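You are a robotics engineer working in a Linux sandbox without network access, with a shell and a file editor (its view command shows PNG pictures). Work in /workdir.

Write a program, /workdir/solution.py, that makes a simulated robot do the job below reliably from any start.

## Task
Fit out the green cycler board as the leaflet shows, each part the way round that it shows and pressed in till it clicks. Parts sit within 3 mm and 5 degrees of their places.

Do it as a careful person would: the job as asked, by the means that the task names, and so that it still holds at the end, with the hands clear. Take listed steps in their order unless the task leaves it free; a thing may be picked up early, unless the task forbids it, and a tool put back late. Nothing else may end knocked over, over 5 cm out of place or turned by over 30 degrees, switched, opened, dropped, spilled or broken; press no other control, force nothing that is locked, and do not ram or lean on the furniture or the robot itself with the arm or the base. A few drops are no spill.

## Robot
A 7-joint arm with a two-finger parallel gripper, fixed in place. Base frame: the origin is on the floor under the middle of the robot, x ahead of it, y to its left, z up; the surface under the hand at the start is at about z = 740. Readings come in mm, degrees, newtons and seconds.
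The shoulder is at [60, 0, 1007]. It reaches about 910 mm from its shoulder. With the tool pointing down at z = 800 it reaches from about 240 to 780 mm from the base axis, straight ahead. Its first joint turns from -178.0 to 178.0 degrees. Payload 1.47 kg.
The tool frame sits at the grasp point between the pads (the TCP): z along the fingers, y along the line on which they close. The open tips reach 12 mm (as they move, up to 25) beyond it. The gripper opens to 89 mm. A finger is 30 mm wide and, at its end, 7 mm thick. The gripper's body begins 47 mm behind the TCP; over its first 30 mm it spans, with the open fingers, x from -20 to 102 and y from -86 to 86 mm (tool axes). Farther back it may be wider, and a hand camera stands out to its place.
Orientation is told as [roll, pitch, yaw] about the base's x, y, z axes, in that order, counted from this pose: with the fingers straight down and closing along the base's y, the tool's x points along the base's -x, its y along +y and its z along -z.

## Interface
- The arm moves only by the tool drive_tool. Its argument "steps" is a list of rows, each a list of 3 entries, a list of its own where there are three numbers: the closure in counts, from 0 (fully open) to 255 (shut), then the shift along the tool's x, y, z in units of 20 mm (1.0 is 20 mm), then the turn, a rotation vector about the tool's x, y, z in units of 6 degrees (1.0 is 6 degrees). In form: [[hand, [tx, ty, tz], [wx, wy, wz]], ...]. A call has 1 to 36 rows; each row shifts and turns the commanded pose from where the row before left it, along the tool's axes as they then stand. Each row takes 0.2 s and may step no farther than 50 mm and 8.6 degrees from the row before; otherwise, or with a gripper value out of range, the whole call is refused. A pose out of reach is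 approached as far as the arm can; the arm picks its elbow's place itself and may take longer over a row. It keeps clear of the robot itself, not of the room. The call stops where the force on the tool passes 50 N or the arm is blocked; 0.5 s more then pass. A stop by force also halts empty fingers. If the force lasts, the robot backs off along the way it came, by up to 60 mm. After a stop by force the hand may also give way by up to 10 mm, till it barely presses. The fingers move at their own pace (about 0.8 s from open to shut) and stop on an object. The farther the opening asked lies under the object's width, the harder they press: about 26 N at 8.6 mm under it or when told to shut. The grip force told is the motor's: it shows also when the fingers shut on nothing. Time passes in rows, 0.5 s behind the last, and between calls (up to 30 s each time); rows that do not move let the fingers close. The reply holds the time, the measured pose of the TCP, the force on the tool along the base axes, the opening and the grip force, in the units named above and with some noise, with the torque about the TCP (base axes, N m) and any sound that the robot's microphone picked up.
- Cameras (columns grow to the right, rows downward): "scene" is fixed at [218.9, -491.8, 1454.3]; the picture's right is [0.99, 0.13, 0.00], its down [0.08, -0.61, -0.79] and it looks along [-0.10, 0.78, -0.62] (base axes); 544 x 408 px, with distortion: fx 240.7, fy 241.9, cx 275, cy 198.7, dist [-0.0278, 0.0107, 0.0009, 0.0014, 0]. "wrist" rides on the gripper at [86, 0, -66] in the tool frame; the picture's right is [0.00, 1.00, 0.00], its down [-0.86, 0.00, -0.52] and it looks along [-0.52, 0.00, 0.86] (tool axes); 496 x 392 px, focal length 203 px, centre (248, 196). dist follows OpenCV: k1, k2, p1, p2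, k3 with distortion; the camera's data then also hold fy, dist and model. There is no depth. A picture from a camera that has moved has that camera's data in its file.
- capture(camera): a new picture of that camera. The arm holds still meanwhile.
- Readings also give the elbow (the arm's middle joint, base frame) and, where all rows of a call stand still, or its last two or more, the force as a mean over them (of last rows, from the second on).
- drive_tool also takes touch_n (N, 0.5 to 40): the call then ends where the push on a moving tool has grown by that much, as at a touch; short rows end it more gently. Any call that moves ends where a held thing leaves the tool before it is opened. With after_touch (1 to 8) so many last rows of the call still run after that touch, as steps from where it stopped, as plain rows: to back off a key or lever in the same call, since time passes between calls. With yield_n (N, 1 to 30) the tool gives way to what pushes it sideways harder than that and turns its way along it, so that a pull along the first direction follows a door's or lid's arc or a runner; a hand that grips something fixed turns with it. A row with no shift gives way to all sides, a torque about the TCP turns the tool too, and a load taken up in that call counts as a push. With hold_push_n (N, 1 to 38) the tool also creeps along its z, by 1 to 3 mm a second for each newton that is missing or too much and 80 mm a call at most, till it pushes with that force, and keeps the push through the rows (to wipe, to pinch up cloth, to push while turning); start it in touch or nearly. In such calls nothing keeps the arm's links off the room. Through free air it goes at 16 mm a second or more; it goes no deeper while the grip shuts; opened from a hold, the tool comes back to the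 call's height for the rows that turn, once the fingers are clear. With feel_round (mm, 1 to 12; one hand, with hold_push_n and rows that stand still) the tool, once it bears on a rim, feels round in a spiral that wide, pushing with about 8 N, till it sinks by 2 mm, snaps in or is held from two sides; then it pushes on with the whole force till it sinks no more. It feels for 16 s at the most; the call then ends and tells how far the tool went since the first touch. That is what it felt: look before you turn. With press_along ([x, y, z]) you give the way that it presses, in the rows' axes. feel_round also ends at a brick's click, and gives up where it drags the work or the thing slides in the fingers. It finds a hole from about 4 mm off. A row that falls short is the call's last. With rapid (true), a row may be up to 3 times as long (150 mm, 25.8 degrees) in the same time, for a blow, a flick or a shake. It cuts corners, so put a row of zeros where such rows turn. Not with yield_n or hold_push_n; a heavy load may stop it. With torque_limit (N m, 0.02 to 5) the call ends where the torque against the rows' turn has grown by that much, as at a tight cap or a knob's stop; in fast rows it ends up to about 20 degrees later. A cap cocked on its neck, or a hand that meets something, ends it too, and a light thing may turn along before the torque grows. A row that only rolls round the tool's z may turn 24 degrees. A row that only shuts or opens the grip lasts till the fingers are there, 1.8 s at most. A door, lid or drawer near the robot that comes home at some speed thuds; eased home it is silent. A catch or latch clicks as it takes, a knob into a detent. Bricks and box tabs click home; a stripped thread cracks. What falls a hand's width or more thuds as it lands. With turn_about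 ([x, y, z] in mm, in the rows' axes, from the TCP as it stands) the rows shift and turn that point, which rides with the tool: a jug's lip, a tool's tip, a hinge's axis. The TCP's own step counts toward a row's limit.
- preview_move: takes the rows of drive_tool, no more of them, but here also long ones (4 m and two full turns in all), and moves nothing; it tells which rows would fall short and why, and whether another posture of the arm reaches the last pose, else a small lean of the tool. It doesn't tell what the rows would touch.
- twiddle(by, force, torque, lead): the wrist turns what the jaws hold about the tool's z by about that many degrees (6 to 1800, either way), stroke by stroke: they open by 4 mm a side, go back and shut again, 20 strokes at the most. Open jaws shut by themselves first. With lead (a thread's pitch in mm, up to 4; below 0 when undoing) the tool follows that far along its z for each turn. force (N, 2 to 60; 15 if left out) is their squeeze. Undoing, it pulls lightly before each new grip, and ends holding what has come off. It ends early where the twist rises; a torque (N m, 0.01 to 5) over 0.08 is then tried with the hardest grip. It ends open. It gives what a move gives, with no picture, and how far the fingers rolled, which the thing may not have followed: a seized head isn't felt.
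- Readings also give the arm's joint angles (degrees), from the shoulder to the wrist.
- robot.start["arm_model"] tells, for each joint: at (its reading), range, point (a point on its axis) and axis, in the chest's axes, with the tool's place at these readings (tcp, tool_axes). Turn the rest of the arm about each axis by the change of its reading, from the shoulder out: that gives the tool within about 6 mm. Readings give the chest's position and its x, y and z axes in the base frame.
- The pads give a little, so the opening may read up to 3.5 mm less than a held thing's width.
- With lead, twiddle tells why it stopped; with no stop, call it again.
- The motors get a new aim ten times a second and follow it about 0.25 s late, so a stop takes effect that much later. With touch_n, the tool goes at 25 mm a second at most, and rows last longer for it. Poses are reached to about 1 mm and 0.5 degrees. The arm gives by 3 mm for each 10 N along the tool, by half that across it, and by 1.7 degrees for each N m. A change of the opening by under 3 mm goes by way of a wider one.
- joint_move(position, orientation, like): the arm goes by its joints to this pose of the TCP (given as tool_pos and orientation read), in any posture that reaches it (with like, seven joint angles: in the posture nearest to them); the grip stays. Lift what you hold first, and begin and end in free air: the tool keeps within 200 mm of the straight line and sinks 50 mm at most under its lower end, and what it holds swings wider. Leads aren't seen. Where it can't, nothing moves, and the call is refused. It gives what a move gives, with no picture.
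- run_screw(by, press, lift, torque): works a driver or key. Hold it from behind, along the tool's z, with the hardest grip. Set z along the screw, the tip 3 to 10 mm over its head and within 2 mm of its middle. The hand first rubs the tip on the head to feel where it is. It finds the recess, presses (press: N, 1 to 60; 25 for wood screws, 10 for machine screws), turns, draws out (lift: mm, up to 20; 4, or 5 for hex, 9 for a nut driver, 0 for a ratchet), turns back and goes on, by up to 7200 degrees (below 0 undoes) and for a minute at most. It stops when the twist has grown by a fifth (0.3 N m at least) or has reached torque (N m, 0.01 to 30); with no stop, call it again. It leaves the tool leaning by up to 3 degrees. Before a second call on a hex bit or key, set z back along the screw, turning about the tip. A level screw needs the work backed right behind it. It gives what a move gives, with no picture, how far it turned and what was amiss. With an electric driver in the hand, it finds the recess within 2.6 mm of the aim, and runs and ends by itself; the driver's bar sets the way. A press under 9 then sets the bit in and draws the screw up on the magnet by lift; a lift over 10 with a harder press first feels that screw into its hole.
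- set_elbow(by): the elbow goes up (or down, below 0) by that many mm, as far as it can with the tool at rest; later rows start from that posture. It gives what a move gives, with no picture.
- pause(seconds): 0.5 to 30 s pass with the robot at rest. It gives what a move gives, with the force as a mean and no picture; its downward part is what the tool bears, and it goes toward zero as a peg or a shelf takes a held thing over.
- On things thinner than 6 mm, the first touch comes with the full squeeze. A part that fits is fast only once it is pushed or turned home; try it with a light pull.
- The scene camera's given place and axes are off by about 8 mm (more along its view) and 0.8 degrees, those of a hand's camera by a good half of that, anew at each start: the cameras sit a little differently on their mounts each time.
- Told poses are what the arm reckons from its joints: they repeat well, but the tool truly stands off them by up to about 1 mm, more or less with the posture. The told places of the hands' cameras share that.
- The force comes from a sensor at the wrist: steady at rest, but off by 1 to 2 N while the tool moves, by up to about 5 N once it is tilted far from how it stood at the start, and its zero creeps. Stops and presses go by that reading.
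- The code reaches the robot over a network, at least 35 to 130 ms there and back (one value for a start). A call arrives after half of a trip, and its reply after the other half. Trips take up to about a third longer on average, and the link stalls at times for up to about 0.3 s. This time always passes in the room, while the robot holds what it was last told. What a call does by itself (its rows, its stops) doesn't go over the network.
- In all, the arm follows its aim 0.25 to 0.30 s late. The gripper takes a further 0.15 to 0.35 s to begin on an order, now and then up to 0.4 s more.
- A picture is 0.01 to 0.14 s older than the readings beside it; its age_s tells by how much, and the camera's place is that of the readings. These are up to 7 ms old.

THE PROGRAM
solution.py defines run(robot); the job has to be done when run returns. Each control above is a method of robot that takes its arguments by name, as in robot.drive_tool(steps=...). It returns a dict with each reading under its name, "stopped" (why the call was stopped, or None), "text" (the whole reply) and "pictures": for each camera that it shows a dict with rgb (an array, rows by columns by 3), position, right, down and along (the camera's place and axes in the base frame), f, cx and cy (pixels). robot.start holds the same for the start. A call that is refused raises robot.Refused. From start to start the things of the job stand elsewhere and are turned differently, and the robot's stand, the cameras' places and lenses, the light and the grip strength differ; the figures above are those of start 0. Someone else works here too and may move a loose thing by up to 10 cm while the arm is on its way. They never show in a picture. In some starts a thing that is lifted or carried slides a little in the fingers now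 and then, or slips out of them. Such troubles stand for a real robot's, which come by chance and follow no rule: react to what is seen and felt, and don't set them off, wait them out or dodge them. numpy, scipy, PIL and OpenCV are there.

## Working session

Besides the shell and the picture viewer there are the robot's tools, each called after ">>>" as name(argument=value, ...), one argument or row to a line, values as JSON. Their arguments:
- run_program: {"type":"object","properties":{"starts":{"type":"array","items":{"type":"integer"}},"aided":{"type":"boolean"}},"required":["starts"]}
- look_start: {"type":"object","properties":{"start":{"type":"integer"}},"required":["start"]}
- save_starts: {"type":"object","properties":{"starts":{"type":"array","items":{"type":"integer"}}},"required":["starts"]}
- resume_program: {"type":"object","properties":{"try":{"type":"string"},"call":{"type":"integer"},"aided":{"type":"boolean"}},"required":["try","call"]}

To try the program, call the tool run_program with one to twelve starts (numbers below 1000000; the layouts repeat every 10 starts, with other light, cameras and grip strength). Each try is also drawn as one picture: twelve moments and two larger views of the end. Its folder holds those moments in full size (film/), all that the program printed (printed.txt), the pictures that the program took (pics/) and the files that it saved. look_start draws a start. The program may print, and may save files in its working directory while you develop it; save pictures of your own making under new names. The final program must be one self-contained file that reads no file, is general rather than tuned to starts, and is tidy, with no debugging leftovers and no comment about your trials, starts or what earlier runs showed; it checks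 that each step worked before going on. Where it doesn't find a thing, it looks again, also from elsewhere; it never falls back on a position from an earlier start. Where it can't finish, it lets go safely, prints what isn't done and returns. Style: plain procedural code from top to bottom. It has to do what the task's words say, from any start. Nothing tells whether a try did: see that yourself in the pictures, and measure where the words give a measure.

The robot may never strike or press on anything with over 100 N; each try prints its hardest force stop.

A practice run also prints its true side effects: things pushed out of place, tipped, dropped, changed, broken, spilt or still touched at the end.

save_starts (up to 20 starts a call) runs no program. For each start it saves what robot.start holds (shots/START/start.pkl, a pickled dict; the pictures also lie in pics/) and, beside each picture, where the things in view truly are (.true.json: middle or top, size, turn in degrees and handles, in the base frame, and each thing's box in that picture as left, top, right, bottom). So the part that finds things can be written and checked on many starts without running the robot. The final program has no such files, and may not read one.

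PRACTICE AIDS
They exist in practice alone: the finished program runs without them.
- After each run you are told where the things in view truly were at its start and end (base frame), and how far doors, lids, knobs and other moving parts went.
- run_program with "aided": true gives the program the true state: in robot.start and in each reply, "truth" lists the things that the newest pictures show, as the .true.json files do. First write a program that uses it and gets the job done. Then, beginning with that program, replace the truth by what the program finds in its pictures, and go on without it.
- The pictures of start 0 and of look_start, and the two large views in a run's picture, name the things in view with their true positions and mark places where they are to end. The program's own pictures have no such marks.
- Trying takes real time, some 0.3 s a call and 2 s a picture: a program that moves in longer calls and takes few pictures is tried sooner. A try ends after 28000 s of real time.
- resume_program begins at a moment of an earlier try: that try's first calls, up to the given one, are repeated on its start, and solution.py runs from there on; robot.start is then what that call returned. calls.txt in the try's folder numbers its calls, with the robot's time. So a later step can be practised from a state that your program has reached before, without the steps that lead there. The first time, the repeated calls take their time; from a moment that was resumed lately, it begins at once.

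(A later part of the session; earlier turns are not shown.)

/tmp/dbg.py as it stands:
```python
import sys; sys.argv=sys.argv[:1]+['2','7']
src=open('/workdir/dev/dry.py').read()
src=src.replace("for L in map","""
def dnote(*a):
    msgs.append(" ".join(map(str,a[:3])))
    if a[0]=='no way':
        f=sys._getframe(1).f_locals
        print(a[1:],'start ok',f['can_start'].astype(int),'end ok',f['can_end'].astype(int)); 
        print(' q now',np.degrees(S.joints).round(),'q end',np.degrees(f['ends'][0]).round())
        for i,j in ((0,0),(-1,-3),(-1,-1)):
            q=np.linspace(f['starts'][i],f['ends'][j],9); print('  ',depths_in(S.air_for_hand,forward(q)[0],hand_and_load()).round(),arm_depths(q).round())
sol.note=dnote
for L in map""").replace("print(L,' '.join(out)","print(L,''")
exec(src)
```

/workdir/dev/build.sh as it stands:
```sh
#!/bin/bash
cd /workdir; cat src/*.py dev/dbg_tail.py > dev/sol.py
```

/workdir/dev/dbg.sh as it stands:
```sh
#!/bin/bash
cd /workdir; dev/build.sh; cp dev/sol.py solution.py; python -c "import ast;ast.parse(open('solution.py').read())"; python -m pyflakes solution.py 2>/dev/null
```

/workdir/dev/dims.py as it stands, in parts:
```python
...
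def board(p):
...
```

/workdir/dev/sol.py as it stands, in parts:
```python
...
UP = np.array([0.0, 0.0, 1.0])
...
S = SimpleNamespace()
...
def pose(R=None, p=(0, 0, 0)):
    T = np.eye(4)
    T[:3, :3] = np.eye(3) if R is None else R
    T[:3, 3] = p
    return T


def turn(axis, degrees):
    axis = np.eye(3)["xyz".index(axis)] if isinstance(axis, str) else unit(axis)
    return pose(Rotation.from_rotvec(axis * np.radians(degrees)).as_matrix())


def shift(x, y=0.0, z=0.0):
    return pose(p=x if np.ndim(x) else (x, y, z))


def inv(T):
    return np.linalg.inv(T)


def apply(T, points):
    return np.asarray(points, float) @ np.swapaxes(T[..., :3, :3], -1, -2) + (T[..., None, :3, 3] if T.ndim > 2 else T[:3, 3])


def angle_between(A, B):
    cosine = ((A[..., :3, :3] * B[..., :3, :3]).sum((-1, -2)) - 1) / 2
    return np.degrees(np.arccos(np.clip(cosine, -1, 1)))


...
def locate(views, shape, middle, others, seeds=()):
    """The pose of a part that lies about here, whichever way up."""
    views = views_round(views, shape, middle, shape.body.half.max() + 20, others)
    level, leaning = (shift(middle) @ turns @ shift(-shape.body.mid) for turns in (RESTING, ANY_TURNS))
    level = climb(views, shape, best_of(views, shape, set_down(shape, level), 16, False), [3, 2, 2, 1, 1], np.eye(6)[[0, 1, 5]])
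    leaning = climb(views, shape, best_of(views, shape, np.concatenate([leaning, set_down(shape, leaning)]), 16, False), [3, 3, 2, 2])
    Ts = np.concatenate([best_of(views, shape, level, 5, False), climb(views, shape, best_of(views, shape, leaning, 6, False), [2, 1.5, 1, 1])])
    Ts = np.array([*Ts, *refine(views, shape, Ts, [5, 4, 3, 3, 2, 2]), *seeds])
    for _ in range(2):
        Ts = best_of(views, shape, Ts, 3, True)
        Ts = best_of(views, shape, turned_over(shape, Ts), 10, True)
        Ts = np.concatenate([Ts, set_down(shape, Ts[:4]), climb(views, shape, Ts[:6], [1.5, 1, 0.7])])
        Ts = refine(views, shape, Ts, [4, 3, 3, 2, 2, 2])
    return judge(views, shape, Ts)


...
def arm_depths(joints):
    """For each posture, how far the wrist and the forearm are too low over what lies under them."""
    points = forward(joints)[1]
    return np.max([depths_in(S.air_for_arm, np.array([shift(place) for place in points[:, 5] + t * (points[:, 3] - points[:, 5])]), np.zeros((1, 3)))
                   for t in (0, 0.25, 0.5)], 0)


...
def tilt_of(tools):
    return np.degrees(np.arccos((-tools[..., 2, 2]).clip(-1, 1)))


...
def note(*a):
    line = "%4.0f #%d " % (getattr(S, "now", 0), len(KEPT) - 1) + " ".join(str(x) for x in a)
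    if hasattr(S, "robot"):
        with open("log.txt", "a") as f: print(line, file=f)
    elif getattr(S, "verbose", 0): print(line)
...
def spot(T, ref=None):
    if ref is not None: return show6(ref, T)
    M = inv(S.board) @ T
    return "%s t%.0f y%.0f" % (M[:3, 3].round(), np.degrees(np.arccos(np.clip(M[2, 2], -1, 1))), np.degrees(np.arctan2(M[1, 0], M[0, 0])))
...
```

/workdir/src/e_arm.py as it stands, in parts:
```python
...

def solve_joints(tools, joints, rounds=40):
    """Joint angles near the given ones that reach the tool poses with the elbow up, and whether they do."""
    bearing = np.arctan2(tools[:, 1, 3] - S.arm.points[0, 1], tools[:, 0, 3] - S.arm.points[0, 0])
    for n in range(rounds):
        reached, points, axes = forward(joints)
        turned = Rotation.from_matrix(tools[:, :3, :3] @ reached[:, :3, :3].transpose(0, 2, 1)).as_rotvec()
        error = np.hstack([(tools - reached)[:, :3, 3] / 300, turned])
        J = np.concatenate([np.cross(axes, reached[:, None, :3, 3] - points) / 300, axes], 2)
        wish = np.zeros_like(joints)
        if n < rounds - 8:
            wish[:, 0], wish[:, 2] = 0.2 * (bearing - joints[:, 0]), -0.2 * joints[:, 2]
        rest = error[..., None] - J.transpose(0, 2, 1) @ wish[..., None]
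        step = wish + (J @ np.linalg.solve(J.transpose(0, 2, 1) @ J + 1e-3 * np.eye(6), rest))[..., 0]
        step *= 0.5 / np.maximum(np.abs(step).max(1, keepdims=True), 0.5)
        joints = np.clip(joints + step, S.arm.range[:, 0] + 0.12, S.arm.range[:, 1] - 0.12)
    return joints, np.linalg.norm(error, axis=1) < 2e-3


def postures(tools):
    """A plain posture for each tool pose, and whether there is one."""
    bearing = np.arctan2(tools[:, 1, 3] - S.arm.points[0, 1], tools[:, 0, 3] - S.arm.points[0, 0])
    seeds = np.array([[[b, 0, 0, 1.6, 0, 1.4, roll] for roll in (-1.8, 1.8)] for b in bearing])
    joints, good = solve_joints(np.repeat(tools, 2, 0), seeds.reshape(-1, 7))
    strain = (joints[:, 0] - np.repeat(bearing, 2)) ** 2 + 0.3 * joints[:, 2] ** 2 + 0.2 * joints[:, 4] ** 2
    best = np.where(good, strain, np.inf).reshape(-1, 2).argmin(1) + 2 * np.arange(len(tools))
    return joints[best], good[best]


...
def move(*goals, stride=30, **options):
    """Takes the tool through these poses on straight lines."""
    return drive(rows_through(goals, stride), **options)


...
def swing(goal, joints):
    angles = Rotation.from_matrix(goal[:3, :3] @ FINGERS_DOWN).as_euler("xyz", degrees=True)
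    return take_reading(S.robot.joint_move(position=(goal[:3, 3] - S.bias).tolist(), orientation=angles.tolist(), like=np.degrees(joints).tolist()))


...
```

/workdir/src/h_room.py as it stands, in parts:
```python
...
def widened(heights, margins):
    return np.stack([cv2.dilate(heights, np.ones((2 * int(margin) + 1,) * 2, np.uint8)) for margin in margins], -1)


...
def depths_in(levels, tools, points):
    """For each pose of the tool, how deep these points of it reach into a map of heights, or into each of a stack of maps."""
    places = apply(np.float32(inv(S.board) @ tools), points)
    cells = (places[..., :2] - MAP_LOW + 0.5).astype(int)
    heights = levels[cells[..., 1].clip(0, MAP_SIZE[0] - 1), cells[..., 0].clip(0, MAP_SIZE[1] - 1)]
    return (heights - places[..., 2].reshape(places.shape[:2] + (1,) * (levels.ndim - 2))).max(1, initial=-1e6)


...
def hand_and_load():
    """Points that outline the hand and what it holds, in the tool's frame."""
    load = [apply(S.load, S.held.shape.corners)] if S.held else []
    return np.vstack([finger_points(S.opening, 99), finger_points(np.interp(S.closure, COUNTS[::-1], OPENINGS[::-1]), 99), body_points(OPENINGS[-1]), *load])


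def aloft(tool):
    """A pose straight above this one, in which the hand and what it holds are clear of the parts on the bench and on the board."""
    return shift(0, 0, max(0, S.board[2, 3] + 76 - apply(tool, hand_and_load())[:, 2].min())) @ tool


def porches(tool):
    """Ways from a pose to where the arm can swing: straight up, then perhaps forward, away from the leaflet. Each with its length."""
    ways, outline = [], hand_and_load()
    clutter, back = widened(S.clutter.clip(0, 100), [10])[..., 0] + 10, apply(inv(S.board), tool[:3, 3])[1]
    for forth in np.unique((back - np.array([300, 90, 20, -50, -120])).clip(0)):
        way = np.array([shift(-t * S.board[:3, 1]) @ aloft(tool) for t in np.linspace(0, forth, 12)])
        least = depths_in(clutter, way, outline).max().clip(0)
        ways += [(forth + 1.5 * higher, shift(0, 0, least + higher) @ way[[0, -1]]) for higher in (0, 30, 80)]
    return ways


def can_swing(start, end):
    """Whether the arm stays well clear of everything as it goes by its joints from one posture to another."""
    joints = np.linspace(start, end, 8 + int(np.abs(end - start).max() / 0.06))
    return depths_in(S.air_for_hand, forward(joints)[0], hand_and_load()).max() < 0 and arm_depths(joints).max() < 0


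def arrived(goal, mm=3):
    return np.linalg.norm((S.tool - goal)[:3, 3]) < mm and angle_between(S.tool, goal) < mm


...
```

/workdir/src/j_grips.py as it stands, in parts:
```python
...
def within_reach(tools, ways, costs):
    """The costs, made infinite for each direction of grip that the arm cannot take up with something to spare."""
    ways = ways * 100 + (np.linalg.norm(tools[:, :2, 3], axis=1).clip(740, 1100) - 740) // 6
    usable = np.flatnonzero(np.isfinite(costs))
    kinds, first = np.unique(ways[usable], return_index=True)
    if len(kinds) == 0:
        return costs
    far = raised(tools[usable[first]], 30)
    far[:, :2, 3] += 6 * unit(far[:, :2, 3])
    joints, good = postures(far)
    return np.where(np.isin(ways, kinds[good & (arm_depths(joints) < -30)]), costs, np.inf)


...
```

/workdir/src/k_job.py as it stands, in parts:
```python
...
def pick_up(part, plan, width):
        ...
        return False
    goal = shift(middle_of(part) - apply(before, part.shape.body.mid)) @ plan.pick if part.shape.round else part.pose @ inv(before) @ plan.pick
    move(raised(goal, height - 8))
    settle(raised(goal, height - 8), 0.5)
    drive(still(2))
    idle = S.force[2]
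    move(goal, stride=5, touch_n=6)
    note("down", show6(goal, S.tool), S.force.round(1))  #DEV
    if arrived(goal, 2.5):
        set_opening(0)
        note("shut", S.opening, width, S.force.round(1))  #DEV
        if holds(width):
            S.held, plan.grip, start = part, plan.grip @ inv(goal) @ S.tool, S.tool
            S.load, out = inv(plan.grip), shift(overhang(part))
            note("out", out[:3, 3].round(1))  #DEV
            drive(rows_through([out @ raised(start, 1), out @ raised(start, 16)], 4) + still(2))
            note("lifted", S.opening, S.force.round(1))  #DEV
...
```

```bash
cd /workdir; python - <<'E'
def sub(p,a,b,cnt=1):
    p='/workdir/src/'+p; s=open(p).read(); assert a in s,(p,a); open(p,'w').write(s.replace(a,b))
sub('e_arm.py','''        rest = error[..., None] - J.transpose(0, 2, 1) @ wish[..., None]
        step = wish + (J @ np.linalg.solve(J.transpose(0, 2, 1) @ J + 1e-3 * np.eye(6), rest))[..., 0]
''','''        for _ in range(2):
            rest = error[..., None] - J.transpose(0, 2, 1) @ wish[..., None]
            step = wish + (J @ np.linalg.solve(J.transpose(0, 2, 1) @ J + 1e-3 * np.eye(6), rest))[..., 0]
            J[((joints <= low) & (step < 0)) | ((joints >= high) & (step > 0))] = 0
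''')
sub('e_arm.py','''        joints = np.clip(joints + step, S.arm.range[:, 0] + 0.12, S.arm.range[:, 1] - 0.12)
''','''        joints = np.clip(joints + step, low, high)
''')
sub('e_arm.py','''    for n in range(rounds):
        reached''','''    low, high = (S.arm.range + (0.12, -0.12)).T
    for n in range(rounds):
        reached''')
sub('e_arm.py','''    strain = (joints[:, 0] - np.repeat(bearing, 2)) ** 2 + 0.3 * joints[:, 2] ** 2 + 0.2 * joints[:, 4] ** 2
    best = np.where(good, strain, np.inf).reshape(-1, 2).argmin(1) + 2 * np.arange(len(tools))
    return joints[best], good[best]
''','''    best = np.where(good, strain(joints, np.repeat(tools, 2, 0)), np.inf).reshape(-1, 2).argmin(1) + 2 * np.arange(len(tools))
    return joints[best], good[best]
''')
sub('e_arm.py','''def postures(tools):
    """A plain posture for each tool pose, and whether there is one."""
    bearing = np.arctan2(tools[:, 1, 3] - S.arm.points[0, 1], tools[:, 0, 3] - S.arm.points[0, 0])
    seeds = np.array([[[b, 0, 0, 1.6, 0, 1.4, roll] for roll in (-1.8, 1.8)] for b in bearing])
''','''def strain(joints, tools):
    """How far postures are from plain ones, with the elbow over the line to the tool and the wrist clear of its stops."""
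    return (joints[:, 0] - bearing_of(tools)) ** 2 + 0.3 * joints[:, 2] ** 2 + 0.1 * joints[:, 4] ** 2 + 2 * (np.abs(joints[:, 6]) - 2.6).clip(0)


def postures(tools):
    """A plain posture for each tool pose, and whether there is one."""
    seeds = np.array([[[bearing, 0, 0, 1.6, 0, 1.4, roll] for roll in (-1.8, 1.8)] for bearing in bearing_of(tools)])
''')
sub('e_arm.py','''    bearing = np.arctan2(tools[:, 1, 3] - S.arm.points[0, 1], tools[:, 0, 3] - S.arm.points[0, 0])
    low''','''    bearing = bearing_of(tools)
    low''')
sub('e_arm.py','''def solve_joints(''','''def bearing_of(tools):
    return np.arctan2(tools[:, 1, 3] - S.arm.points[0, 1], tools[:, 0, 3] - S.arm.points[0, 0])


def solve_joints(''')
sub('j_grips.py','''    """The costs, made infinite for each direction of grip that the arm cannot take up with something to spare."""''','''    """The costs, raised by the arm's strain, and infinite for each direction of grip that it cannot take up with something to spare."""''')
sub('j_grips.py','''    return np.where(np.isin(ways, kinds[good & (arm_depths(joints) < -30)]), costs, np.inf)''','''    strains = np.where(good & (arm_depths(joints) < -30), strain(joints, far), np.inf)
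    return costs + strains[np.searchsorted(kinds, ways).clip(0, len(kinds) - 1)]''')
E
dev/build.sh; export OMP_NUM_THREADS=1; (python dev/dry.py 0 1 2 3 4 > /tmp/d1 2>&1 &  python dev/dry.py 5 6 7 8 9 > /tmp/d2 2>&1; wait); cat /tmp/d1 /tmp/d2 | sed 's/ [a-z][a-z]:[0-4]s[0-9]*\/[0-9]* / /g; s/ [a-z][a-z]:[0-4]s[0-9]*\/[0-9]* / /g'
```

```text
0 br:1s1/0 rf:13r2/0,10s40/50 yf:13r8/0,8s60/30 bf:12r9/10(45 124),8s60/30 gf:12s62/30(0 210) tb:8r1/0,6r30/60,1s0/0 dd:1s2/0 rk:NOPLAN wk:NOPLAN 54s
1 br:1s1/0 rf:11s61/30 yf:11s50/50 bf:16r37/30(45 120),8s60/30(45 120) gf:16r30/30,8s60/30 tb:1s1/0 hs:11r46/50,1s0/0 17s
2 br:1s1/0 rf:8s61/30(120 120) yf:7s62/30 FAIL10 bf:11r1/0,8s60/30(45 120) gf:12r2/0,8s60/30(45 120) tb:2s2/0 rk:3s10/10 wk:9s1/0 23s
3 br:1s1/0 rf:9s49/40 yf:10s30/60 bf:17r7/0,10s40/50 gf:11s40/50(45 120) tb:9r1/0,5s60/30 cc:1s1/0 dd:12r51/50(230 19),1s0/0 15s
4 br:1s12/10 rf:11r1/0,8s60/30 yf:14r9/10,8s60/30 bf:11s51/40 gf:12s36/40 tb:8r50/40(29 151),1s0/0 cc:9r42/40(98 121),1s0/0 wk:6s6/10 28s
5 br:1s1/0 rf:12r9/10,8s60/30 yf:12r9/10,8s60/30 bf:8s60/30 FAIL10 gf:14r19/20(0 219)(174 45),8s60/30 tb:5s60/30(120 45) hs:3s19/20 33s
6 gr:6r30/60,1s0/0 rf:11s56/30(120 45) yf:7s59/30(0 210) bf:14r1/0,8s60/30 gf:9s60/30(120 45) tb:1s3/0 cc:10r30/30(90 138),6s60/30 hs:7s39/40 18s
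7 gr:10s51/50(45 167)(213 120) br:5s21/30 rf:10s62/30 yf:11r0/0,8s60/30 bf:13r9/0,10s40/50 gf:13r1/0,10s40/50 tb:6r50/40(0 200),1s0/0 dd:2s18/20 25s
8 br:1s2/0 rf:13r11/10,8s60/30 yf:11r2/0(135 45),8s60/30 bf:13r2/0,8s60/30 gf:8s60/30(45 120) tb:4s32/30(145 45) hs:1s3/0 15s
9 br:7r31/60,1s0/0 rf:12r12/0,8s60/30 yf:10s40/50(45 145) bf:10s61/30 gf:12r11/10,8s60/30(45 120) tb:6r30/60(45 120),1s0/0 hs:3s14/30 dd:5s27/10 wk:17s31/60(45 145) 20s
```

```bash
cd /workdir; sed -i "s/\['2','7'\]/['2','5']/" /tmp/dbg.py; python /tmp/dbg.py 2>&1 | head -24
```

```text
('[-275. -199.   26.] t118 y98', '[-75. -30.  78.] t150 y-90') start ok [0 0 0] end ok [1 1 1 1 1 1 1 1 1 1 1 1 1 1 1 1 1 1 1 1 1 1 1 1 1 1 1]
 q now [108.  54.  -4. 167.  43. -88.  33.] q end [ -36.    5.   70.  151.  -24.   -3. -168.]
   [-12.  13.  22.  17.   6.  -4. -12. -14. -12.] [ -92. -100. -112. -127. -145. -165. -186. -182. -203.]
   [-93. -48. -21. -12. -19. -38. -63. -84. -92.] [-178. -158. -150. -158. -181. -213. -250. -284. -308.]
   [-93. -27.  13.  26.  14. -17. -53. -80. -85.] [-178. -158. -151. -164. -199. -225. -281. -328. -353.]
2  39s
('[-321. -188.   27.] t120 y95', '[-25. -30.  79.] t150 y-90') start ok [1 0 1] end ok [1 1 1 1 1 1 1 1 1 1 1 1 1 1 1 1 1 1 1 1 1 1 1 1 1 1 1]
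 q now [ 98.  51.  -0. 167.  37. -88.  27.] q end [ 31.   4.   2. 143.  57.   7. 113.]
   [-12.  12.  31.  44.  51.  50.  40.  19. -12.] [-103. -105. -111. -123. -140. -136. -162. -192. -226.]
   [-92. -39.  -3.  16.  18.   5. -21. -55. -92.] [-190. -173. -164. -165. -179. -205. -239. -279. -319.]
   [-92. -33.   8.  33.  38.  27.  -0. -39. -85.] [-190. -179. -174. -178. -194. -199. -243. -296. -354.]
5  15s
```

```bash
cd /workdir; python - <<'E'
def sub(p,a,b,cnt=1):
    p='/workdir/src/'+p; s=open(p).read(); assert a in s,(p,a); open(p,'w').write(s.replace(a,b))
sub('e_arm.py','''    return (joints[:, 0] - bearing_of(tools)) ** 2 + 0.3 * joints[:, 2] ** 2 + 0.1 * joints[:, 4] ** 2 + 2 * (np.abs(joints[:, 6]) - 2.6).clip(0)
''','''    near_stops = (0.45 - np.abs(joints[..., None] - S.arm.range)).clip(0).sum((1, 2)) + (-0.5 - joints[:, 5]).clip(0)
    return (joints[:, 0] - bearing_of(tools)) ** 2 + 0.3 * joints[:, 2] ** 2 + 0.1 * joints[:, 4] ** 2 + 2 * near_stops
''')
sub('e_arm.py','and the wrist clear of its stops','and the joints clear of their stops')
p='/workdir/src/h_room.py'; s=open(p).read()
a=s.index('def porches'); b=s.index('def can_swing')
s=s[:a]+'''def porches(tool, joints):
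    """Ways from a pose to where the arm can swing: straight up, then perhaps forward, away from the leaflet, and upright.
    Each with its length, its poses, and the posture at its end."""
    ways, outline, lean = [], hand_and_load(), np.cross(tool[:3, 2], -UP) + 1e-9
    clutter, back = widened(S.clutter.clip(0, 100), [10])[..., 0] + 10, apply(inv(S.board), tool[:3, 3])[1]
    for forth in np.unique((back - np.array([300, 90, 20, -50, -120])).clip(0)):
        line = np.array([shift(-t * S.board[:3, 1]) @ aloft(tool) for t in np.linspace(0, forth, 12)])
        least = depths_in(clutter, line, outline).max().clip(0)
        for higher, upright in itertools.product((0, 30, 80), (0, 0.5, 1) if tilt_of(tool) > 15 else (0,)):
            over, front = shift(0, 0, least + higher) @ line[[0, -1]]
            ways.append((forth + 1.5 * higher + 200 * upright, [over, front, shift(front[:3, 3]) @ turn(lean, upright * tilt_of(tool)) @ pose(front[:3, :3])]))
    ends, good = solve_joints(np.array([poses[-1] for _, poses in ways]), np.tile(joints, (len(ways), 1)), 20)
    return [SimpleNamespace(length=length, poses=poses, joints=end) for (length, poses), end, fine in zip(ways, ends, good) if fine]


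def pass_through(poses):
    """Takes the tool through these poses, leaving out those that it is at already. Whether it came to the last."""
    steps = [pose_after for before, pose_after in zip([S.tool, *poses], poses) if not alike(before, pose_after, 1.5)]
    if steps:
        move(*steps)
    return alike(S.tool, poses[-1], 3)


'''+s[b:]
a=s.index('def arrived')
s=s[:a]+'''def alike(one, other, within):
    return np.linalg.norm((one - other)[:3, 3]) < within and angle_between(one, other) < within


def travel(goal, joints=None):
    """Takes the tool up, across and down to a pose. Whether it got there."""
    if np.linalg.norm((S.tool - goal)[:2, 3]) < 12 and angle_between(S.tool, goal) < 12:
        return pass_through([goal])
    taken, refused = None, []
    pairs = itertools.product(porches(S.tool, S.joints), porches(goal, postures(goal[None])[0][0] if joints is None else joints))
    for out, into in sorted(pairs, key=lambda pair: pair[0].length + pair[1].length):
        if sum(angle_between(into.poses[-1], other) < 1 for other in refused) > 1 or not can_swing(out.joints, into.joints):
            continue
        if out is not taken:
            pass_through(out.poses if taken is None else out.poses[-1:])
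            taken, out.joints = out, S.joints
        try:
            if can_swing(S.joints, into.joints):
                stopped = swing(into.poses[-1], into.joints)["stopped"]
                if out.length + into.length > 0 or np.abs(S.joints - into.joints).max() > 0.15: note("way", round(out.length), round(into.length), np.degrees(S.joints - into.joints).round())  #DEV
                return not stopped and pass_through([*into.poses[::-1], goal])
        except S.robot.Refused:
            refused.append(into.poses[-1])
            note("refused", round(out.length), round(into.length), np.degrees(into.joints).round())  #DEV
    note("no way", spot(S.tool), spot(goal))  #DEV
    return False
'''
open(p,'w').write(s)
sub('k_job.py','arrived(goal, 2.5)','alike(S.tool, goal, 2.5)')
E
dev/build.sh; export OMP_NUM_THREADS=1; (python dev/dry.py 0 1 2 3 4 > /tmp/d1 2>&1 &  python dev/dry.py 5 6 7 8 9 > /tmp/d2 2>&1; wait); cat /tmp/d1 /tmp/d2 | grep -o "^[0-9] \|[a-z][a-z]:[^ ]* FAIL..\|Error.*\|[a-z][a-z]:NOPLAN" | tr '\n' ' '; dev/dbg.sh
```

```text
0  rk:NOPLAN wk:NOPLAN 1  2  3  4  5  6  7  8  9  bf:11s61/30 FAIL10 
```

```bash
cd /workdir && wc -l src/*.py && cat dev/dbg_tail.py dev/lg.sh dev/dbg.sh dev/final.sh
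```

```text
  165 src/a_shapes.py
  123 src/b_edges.py
   29 src/c_hand.py
  107 src/d_board.py
   84 src/d_parts.py
  144 src/e_arm.py
  120 src/f_colours.py
  282 src/g_find.py
  156 src/h_room.py
  195 src/i_look.py
  217 src/j_grips.py
  264 src/k_job.py
 1886 total


# ---- dev only
import pickle, time
np.set_printoptions(precision=1, suppress=True, linewidth=200)
KEPT, FITS, T0, LOG = [], [], time.process_time(), []
def note(*a):
    line = "%4.0f #%d " % (getattr(S, "now", 0), len(KEPT) - 1) + " ".join(str(x) for x in a)
    if hasattr(S, "robot"):
        with open("log.txt", "a") as f: print(line, file=f)
    elif getattr(S, "verbose", 0): print(line)
def show6(A, B): return offset(A, B) * [1, 1, 1, 57.3, 57.3, 57.3]
def spot(T, ref=None):
    if ref is not None: return show6(ref, T)
    M = inv(S.board) @ T
    return "%s t%.0f y%.0f" % (M[:3, 3].round(), np.degrees(np.arccos(np.clip(M[2, 2], -1, 1))), np.degrees(np.arctan2(M[1, 0], M[0, 0])))
def keep(view):
    view.n = len(KEPT)
    KEPT.append(dict(rgb=view.rgb, f=view.f, centre=view.centre, told=view.told, tool=view.tool, opening=view.opening,
                     loose=[(p.shape.name, p.pose) for p in S.loose], fitted=[(p.shape.name, p.pose) for p in S.fitted]))
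def keep_fit(view, fit): FITS.append((view.n, fit.shape.name, fit.pose))
def finish():
    pickle.dump(dict(views=KEPT, fits=FITS, board=S.board, mount=S.mount, holders=[T for _, T in S.fixtures[3:]], clutter=S.clutter, rests=getattr(S, "rests", [])), open("out.pkl", "wb"))
    note("end; cpu %.0f" % (time.process_time() - T0), "fitted", len(S.fitted))
def photograph():
    drive(still(1)); r = S.robot.capture(camera="wrist"); v = view_of(r["pictures"]["wrist"]); KEPT[-1]["truth"] = r.get("truth"); return v
_take, _run = take_reading, run
class Abort(BaseException): pass
HITS = []
def take_reading(reply):
    S.now = reply.get("t", 0)
    _take(reply)
    if "passed its limit" in str(reply["stopped"]) or "blocked" in str(reply["stopped"]): HITS.append(1)
    if len(HITS) >= MAX_HITS or S.now > MAX_TIME or len(KEPT) > MAX_PICS:
        try: view_of(S.robot.capture(camera="wrist")["pictures"]["wrist"])
        except Exception: pass
        raise Abort("hits %d t %.0f pics %d" % (len(HITS), S.now, len(KEPT)))
    return reply
MAX_HITS, MAX_TIME, MAX_PICS = 1, 1800, 150
def run(robot):
    try: _run(robot)
    except Abort as e:
        note("ABORT", e); print("ABORT", e); finish()
    except Exception:
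        import traceback; note(traceback.format_exc()); finish(); raise
#!/bin/bash
# compact log: lg.sh RUN START [from-regex]
cat /workdir/runs/$1_start$2/log.txt | grep -v "changed by as much\|sank and bears.* snap\| down \[\| board \[" | sed 's/\[ */[/g; s/  */ /g; s/\. / /g; s/\.\]/]/g; s/-0 /0 /g' | cut -c1-190
#!/bin/bash
cd /workdir; dev/build.sh; cp dev/sol.py solution.py; python -c "import ast;ast.parse(open('solution.py').read())"; python -m pyflakes solution.py 2>/dev/null
#!/bin/bash
cd /workdir; cat src/*.py | grep -v '#DEV$' > solution.py; python -c "import solution"; wc -l solution.py
```

```bash
cd /workdir && cat src/k_job.py
```

```text
# ---------------------------------------------------------------- the job

PUSH = 22


def holds(width):
    return width - 4.5 < S.opening < width + 2.5


def back_off(opening):
    """Lets go and draws the fingers out."""
    S.held = None
    set_opening(opening)
    move(raised(S.tool, 42), stride=12)


def overhang(part):
    """The shift that takes a part out from under the board's edge, where it may lie with a corner."""
    points, half = apply(inv(S.board) @ part.pose, part.shape.rim), BOARD.pieces[0].half[:2]
    axis = np.argmax(np.abs(points.mean(0)[:2]) - half)
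    inside = half + 1.5 - np.abs(points[points[:, 2] < 14.5, :2])
    return S.board[:3, axis] * np.sign(points[:, axis].mean()) * min(inside[inside.min(1) > 0, axis].max(initial=0), 9)


def pick_up(part, plan, width):
    """Takes a part as planned, after a last look at it. Whether it is in the hand."""
    before, corners = part.pose, apply(part.pose, part.shape.corners)
    tips = apply(plan.pick, finger_points(plan.openings[0], 99))
    height = max(corners[:, 2].max() + 12 - tips[:, 2].min(), 20)
    aim_opening(plan.openings[0])
    if not travel(raised(plan.pick, height)):
        S.failures.append(plan.pick)
        return False
    view, count = stage(photograph()), len(S.loose)
    review(view)
    if len(S.loose) < count:
        return False
    if not track(part, view):
        part.sure, part.views = 0.6, [view]
        return False
    if not part.shape.round and len(part.views) > 2 and not getattr(part, "checked", False):
        tracked, part.checked = part.pose, True
        refit(part, part.views)
        part.pose = tracked if same_pose(part.shape, tracked, part.pose, 2.5, 8) else part.pose
    if not same_pose(part.shape, before, part.pose, 2, 5):
        return False
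    goal = shift(middle_of(part) - apply(before, part.shape.body.mid)) @ plan.pick if part.shape.round else part.pose @ inv(before) @ plan.pick
    move(raised(goal, height - 8))
    settle(raised(goal, height - 8), 0.5)
    drive(still(2))
    idle = S.force[2]
    move(goal, stride=5, touch_n=6)
    note("down", show6(goal, S.tool), S.force.round(1))  #DEV
    if alike(S.tool, goal, 2.5):
        set_opening(0)
        note("shut", S.opening, width, S.force.round(1))  #DEV
        if holds(width):
            S.held, plan.grip, start = part, plan.grip @ inv(goal) @ S.tool, S.tool
            S.load, out = inv(plan.grip), shift(overhang(part))
            note("out", out[:3, 3].round(1))  #DEV
            drive(rows_through([out @ raised(start, 1), out @ raised(start, 16)], 4) + still(2))
            note("lifted", S.opening, S.force.round(1))  #DEV
            if S.force[2] > idle - 2.2:
                return True
            move(start, stride=4, touch_n=8)
            part.tries += 3
    S.failures.append(plan.pick)
    back_off(plan.openings[0])
    part.sure, part.views = 0.6, []
    return False


def hover_over(part, plan, width, height):
    """Brings the held part over its place and sees how it sits in the hand. Gives the view, or None if the part is not there."""
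    target = plan.target
    if not travel(shift(0, 0, height) @ target @ plan.grip) or not holds(width):
        return None
    view = stage(photograph())
    plan.grip = fit_in_hand(part, view, plan.grip)
    return view


def set_down_at(part, plan, width):
    """Sets the held part down at a rest, and looks how it lies."""
    if hover_over(part, plan, width, 22) is None:
        return False
    goal = plan.target @ plan.grip
    move(shift(0, 0, 5) @ goal, stride=10)
    move(shift(0, 0, -3) @ goal, stride=2, touch_n=3)
    note("set down", show6(goal, S.tool), S.force.round(1))  #DEV
    part.pose = set_down(part.shape, (S.tool @ inv(plan.grip))[None])[0]
    back_off(plan.openings[1])
    part.views, part.checked = [], True
    part.sure, part.lead = (1, 1) if track(part, stage(photograph())) else (0.6, 0)
    return True


def put_away(part, plan, width):
    """Sets down a held part that cannot go where it was to go."""
    part.pose, shape = S.tool @ inv(plan.grip), part.shape
    faces = steady_faces(shape)
    costs = awkwardness(np.array([resting_on(shape, face, S.board[:3, 3] + UP) @ plan.grip for face in faces]), np.full(len(faces), width))
    for face in faces[np.argsort(costs)[:np.isfinite(costs).sum()]]:
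        others = [other for other in S.loose if other is not part]
        rest = choose_rest(room_for(placed(others)), part, others, face, (plan.grip, width), (plan.grip, width))
        if rest is not None and holds(width):
            plan.target, plan.openings = rest[0] @ inv(plan.grip), (0, rest[1])
            if set_down_at(part, plan, width):
                return
    if holds(width):
        travel(aloft(shift(min(S.rests, key=lambda rest: np.linalg.norm(rest - S.board[:3, 3]), default=on_board(0, -130))) @ pose(S.tool[:3, :3])))
        move(shift(0, 0, -160) @ S.tool, stride=5, touch_n=4)
        part.pose = S.tool @ inv(plan.grip)
    back_off(min(width + 12, OPENINGS[-1]))
    lose(part)


def press_in(part, plan, width):
    """Feels the held part into its socket and presses it home. Whether it went in."""
    shape, S.clicks = part.shape, 0
    for _ in range(3):
        view = hover_over(part, plan, width, shape.entry + 14)
        if view is None:
            return False
        goal = board_here(view) @ inv(S.board) @ plan.target @ plan.grip
        note("board", show6(S.board, board_here(view)))  #DEV
        others = room_for(placed(S.loose, part))
        if depths_in(others.fingers, goal[None], finger_points(width, 4))[0, 0] > 2 or tilt_of(goal) > 68:
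            return False
        move(shift(0, 0, shape.entry + 3) @ goal, stride=8)
        settle(shift(0, 0, shape.entry + 3) @ goal)
        move(shift(0, 0, -1) @ goal, stride=2, touch_n=4)
        note("touch", spot(S.tool @ inv(plan.grip), plan.target), S.force.round(1))  #DEV
        drive(still(10), hold_push_n=12, feel_round=4, press_along=(-UP @ S.tool[:3, :3]).tolist())
        note("felt", spot(S.tool @ inv(plan.grip), plan.target), S.force.round(1), S.clicks)  #DEV
        if not S.clicks and (S.tool - goal)[2, 3] < shape.entry - 1:
            move(shift(0, 0, -16) @ S.tool, stride=1, touch_n=PUSH)
        note("pushed", spot(S.tool @ inv(plan.grip), plan.target), S.force.round(1), S.clicks)  #DEV
        if S.clicks or (S.tool - goal)[2, 3] < shape.entry - 4:
            return True
        move(shift(0, 0, 15) @ S.tool, stride=5)
    return False


def standing(part, seat, view):
    """How far a part stands over its seat, by a view; None if it is not in that seat the right way round."""
    shape, part.pose = part.shape, board_here(view) @ inv(S.board) @ seat
    views = close_views([view], part)
    if not views:
        return None
    Ts = np.array([part.pose @ shift(0, 0, z) @ turn("z", a) for z in np.arange(0, shape.entry + 1, 1.5) for a in (0, 180)])
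    T = best_of(views, shape, Ts, 1, True)
    fit = judge(views, shape, refine(views, shape, T, [2, 2, 2], (T[0], stiffness((0.3, 0.3, 2), 0.6))))
    note("standing", spot(fit.pose, part.pose), "c%.2f e%.2f" % (fit.colour, fit.edges))  #DEV
    keep_fit(view, fit)  #DEV
    return (fit.pose - part.pose)[2, 3] if fit.sure > 0.55 and same_pose(shape, part.pose, fit.pose, 15, 10) else None


def press_on(part, seat):
    """Presses on a part with the shut fingertips."""
    top = apply(seat, (0, 0, part.shape.height))
    tools = np.array([shift(top + UP * fingertip(0)) @ pose(S.board[:3, :3]) @ turn("z", a) @ pose(FINGERS_DOWN) for a in (0, 180)])
    joints, good = postures(tools)
    aim_opening(0)
    goal = tools[np.argmin(np.abs(joints[:, 6]) + 9 * ~good)]
    if travel(shift(0, 0, part.shape.entry + 8) @ goal):
        move(shift(0, 0, -1) @ goal, stride=3, touch_n=4)
        drive(still(12), hold_push_n=PUSH + 8)
        note("pressed on", spot(S.tool, goal), S.force.round(1), S.clicks)  #DEV
        move(shift(0, 0, 20) @ S.tool, stride=10)
        back_off(60)


def seat_part(part, seat, plan):
    """Lets go of a part that has gone into its socket, and makes sure that it is home."""
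    back_off(plan.openings[1])
    S.held = part
    height = standing(part, seat, stage(photograph()))
    S.held = None
    for _ in range(2):
        if height is not None and (not S.clicks or height > 1.8):
            press_on(part, seat)
            S.held = part
            height = standing(part, seat, stage(photograph()))
            S.held = None
    if height is None or height > 2:
        part.sure, part.views = 0.6, []
        return False
    S.loose, part.pose = [other for other in S.loose if other is not part], seat
    S.fitted.append(part)
    lay_ground()
    return True


def carry_out(part, plan, seat):
    """Makes one planned move. Whether the part is fitted after it."""
    grips = S.grips[part.shape.name]
    width, plan.grip = grips.widths[plan.number], grips.tools[plan.number]
    plan.target = plan.place @ inv(plan.grip)
    note("plan", part.shape.name, "%.1f" % plan.cost, "seat" if plan.seated else "rest", spot(part.pose), "tilt", tilt_of(plan.pick).round(), tilt_of(plan.place).round(), np.round(plan.openings, 1), "carry %.1f press %.1f" % (grips.carry[plan.number], grips.press[plan.number]))  #DEV
    if not pick_up(part, plan, width):
        return False
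    if plan.seated and press_in(part, plan, width):
        return seat_part(part, seat, plan)
    if plan.seated or not set_down_at(part, plan, width):
        S.failures.append(plan.place)
        put_away(part, plan, width)
    return False


def in_the_way(part, seat):
    """The loose parts that lie on the board near a seat."""
    return [other for other in S.loose if other is not part and (np.abs(apply(inv(S.board), middle_of(other))[:2]) < BOARD.pieces[0].half[:2] + 5).all()
            and np.linalg.norm((middle_of(other) - seat[:3, 3])[:2]) < 110 and other.tries < 4]


def fit_part(shape, seat):
    """Brings a part of this kind to its seat. Whether it is fitted."""
    for _ in range(14):
        if S.traces or not any(part.shape is shape for part in S.loose):
            look_again(shape)
        choice = [part for part in S.loose if part.shape is shape]
        if not choice or min(part.tries for part in choice) > 9:
            return False
        part = min(choice, key=lambda part: (np.linalg.norm(middle_of(part) - seat[:3, 3]) > 40, part.tries // 3, -part.pose[2, 2]))
        mover = next(iter(in_the_way(part, seat)), part)
        mover.tries += 1
        if not examine(mover):
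            continue
        home = seat if mover is part else S.board @ shift(next(at for kind, at in STEPS if kind is mover.shape))
        plan = plan_move(mover, home, [other for other in S.loose if other is not mover], mover is not part)
        if plan is None:
            note("no plan", mover.shape.name, spot(mover.pose))  #DEV
            mover.sure = min(mover.sure, 0.7)
        elif carry_out(mover, plan, seat):
            return True
    return False


def run(robot):
    vars(S).update(robot=robot, arm=read_arm(robot.start), bias=np.zeros(3), pictures=0, closure=0, clicks=0, mount=np.eye(4), tint=np.zeros(3), held=None,
                   loose=[], fitted=[], mistakes=[], traces=[], failures=[], grips={}, clutter=np.zeros(MAP_SIZE, np.float32))
    take_reading(robot.start)
    views = find_board(robot.start)
    if views is None:
        print("Not done: the board was not found.")
        return
    views += survey(0)
    furnish(S.board, find_holders(views))
    views = [stage(view) for view in views]
    take_stock(views, BENCH, 0.55)
    S.clutter = map_clutter(views)
    S.rests = find_rests(views)
    lay_ground()
    note("stock", len(S.loose), len(S.rests), show6(np.eye(4), S.mount))  #DEV
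    for n, (shape, at) in enumerate(STEPS):
        S.failures = []
        note("==== step", n, shape.name)  #DEV
        if not fit_part(shape, S.board @ shift(at)):
            print(f"Not done: the {shape.name} at {at[:2]} on the board.")
    move(aloft(S.tool))
    finish()  #DEV
```

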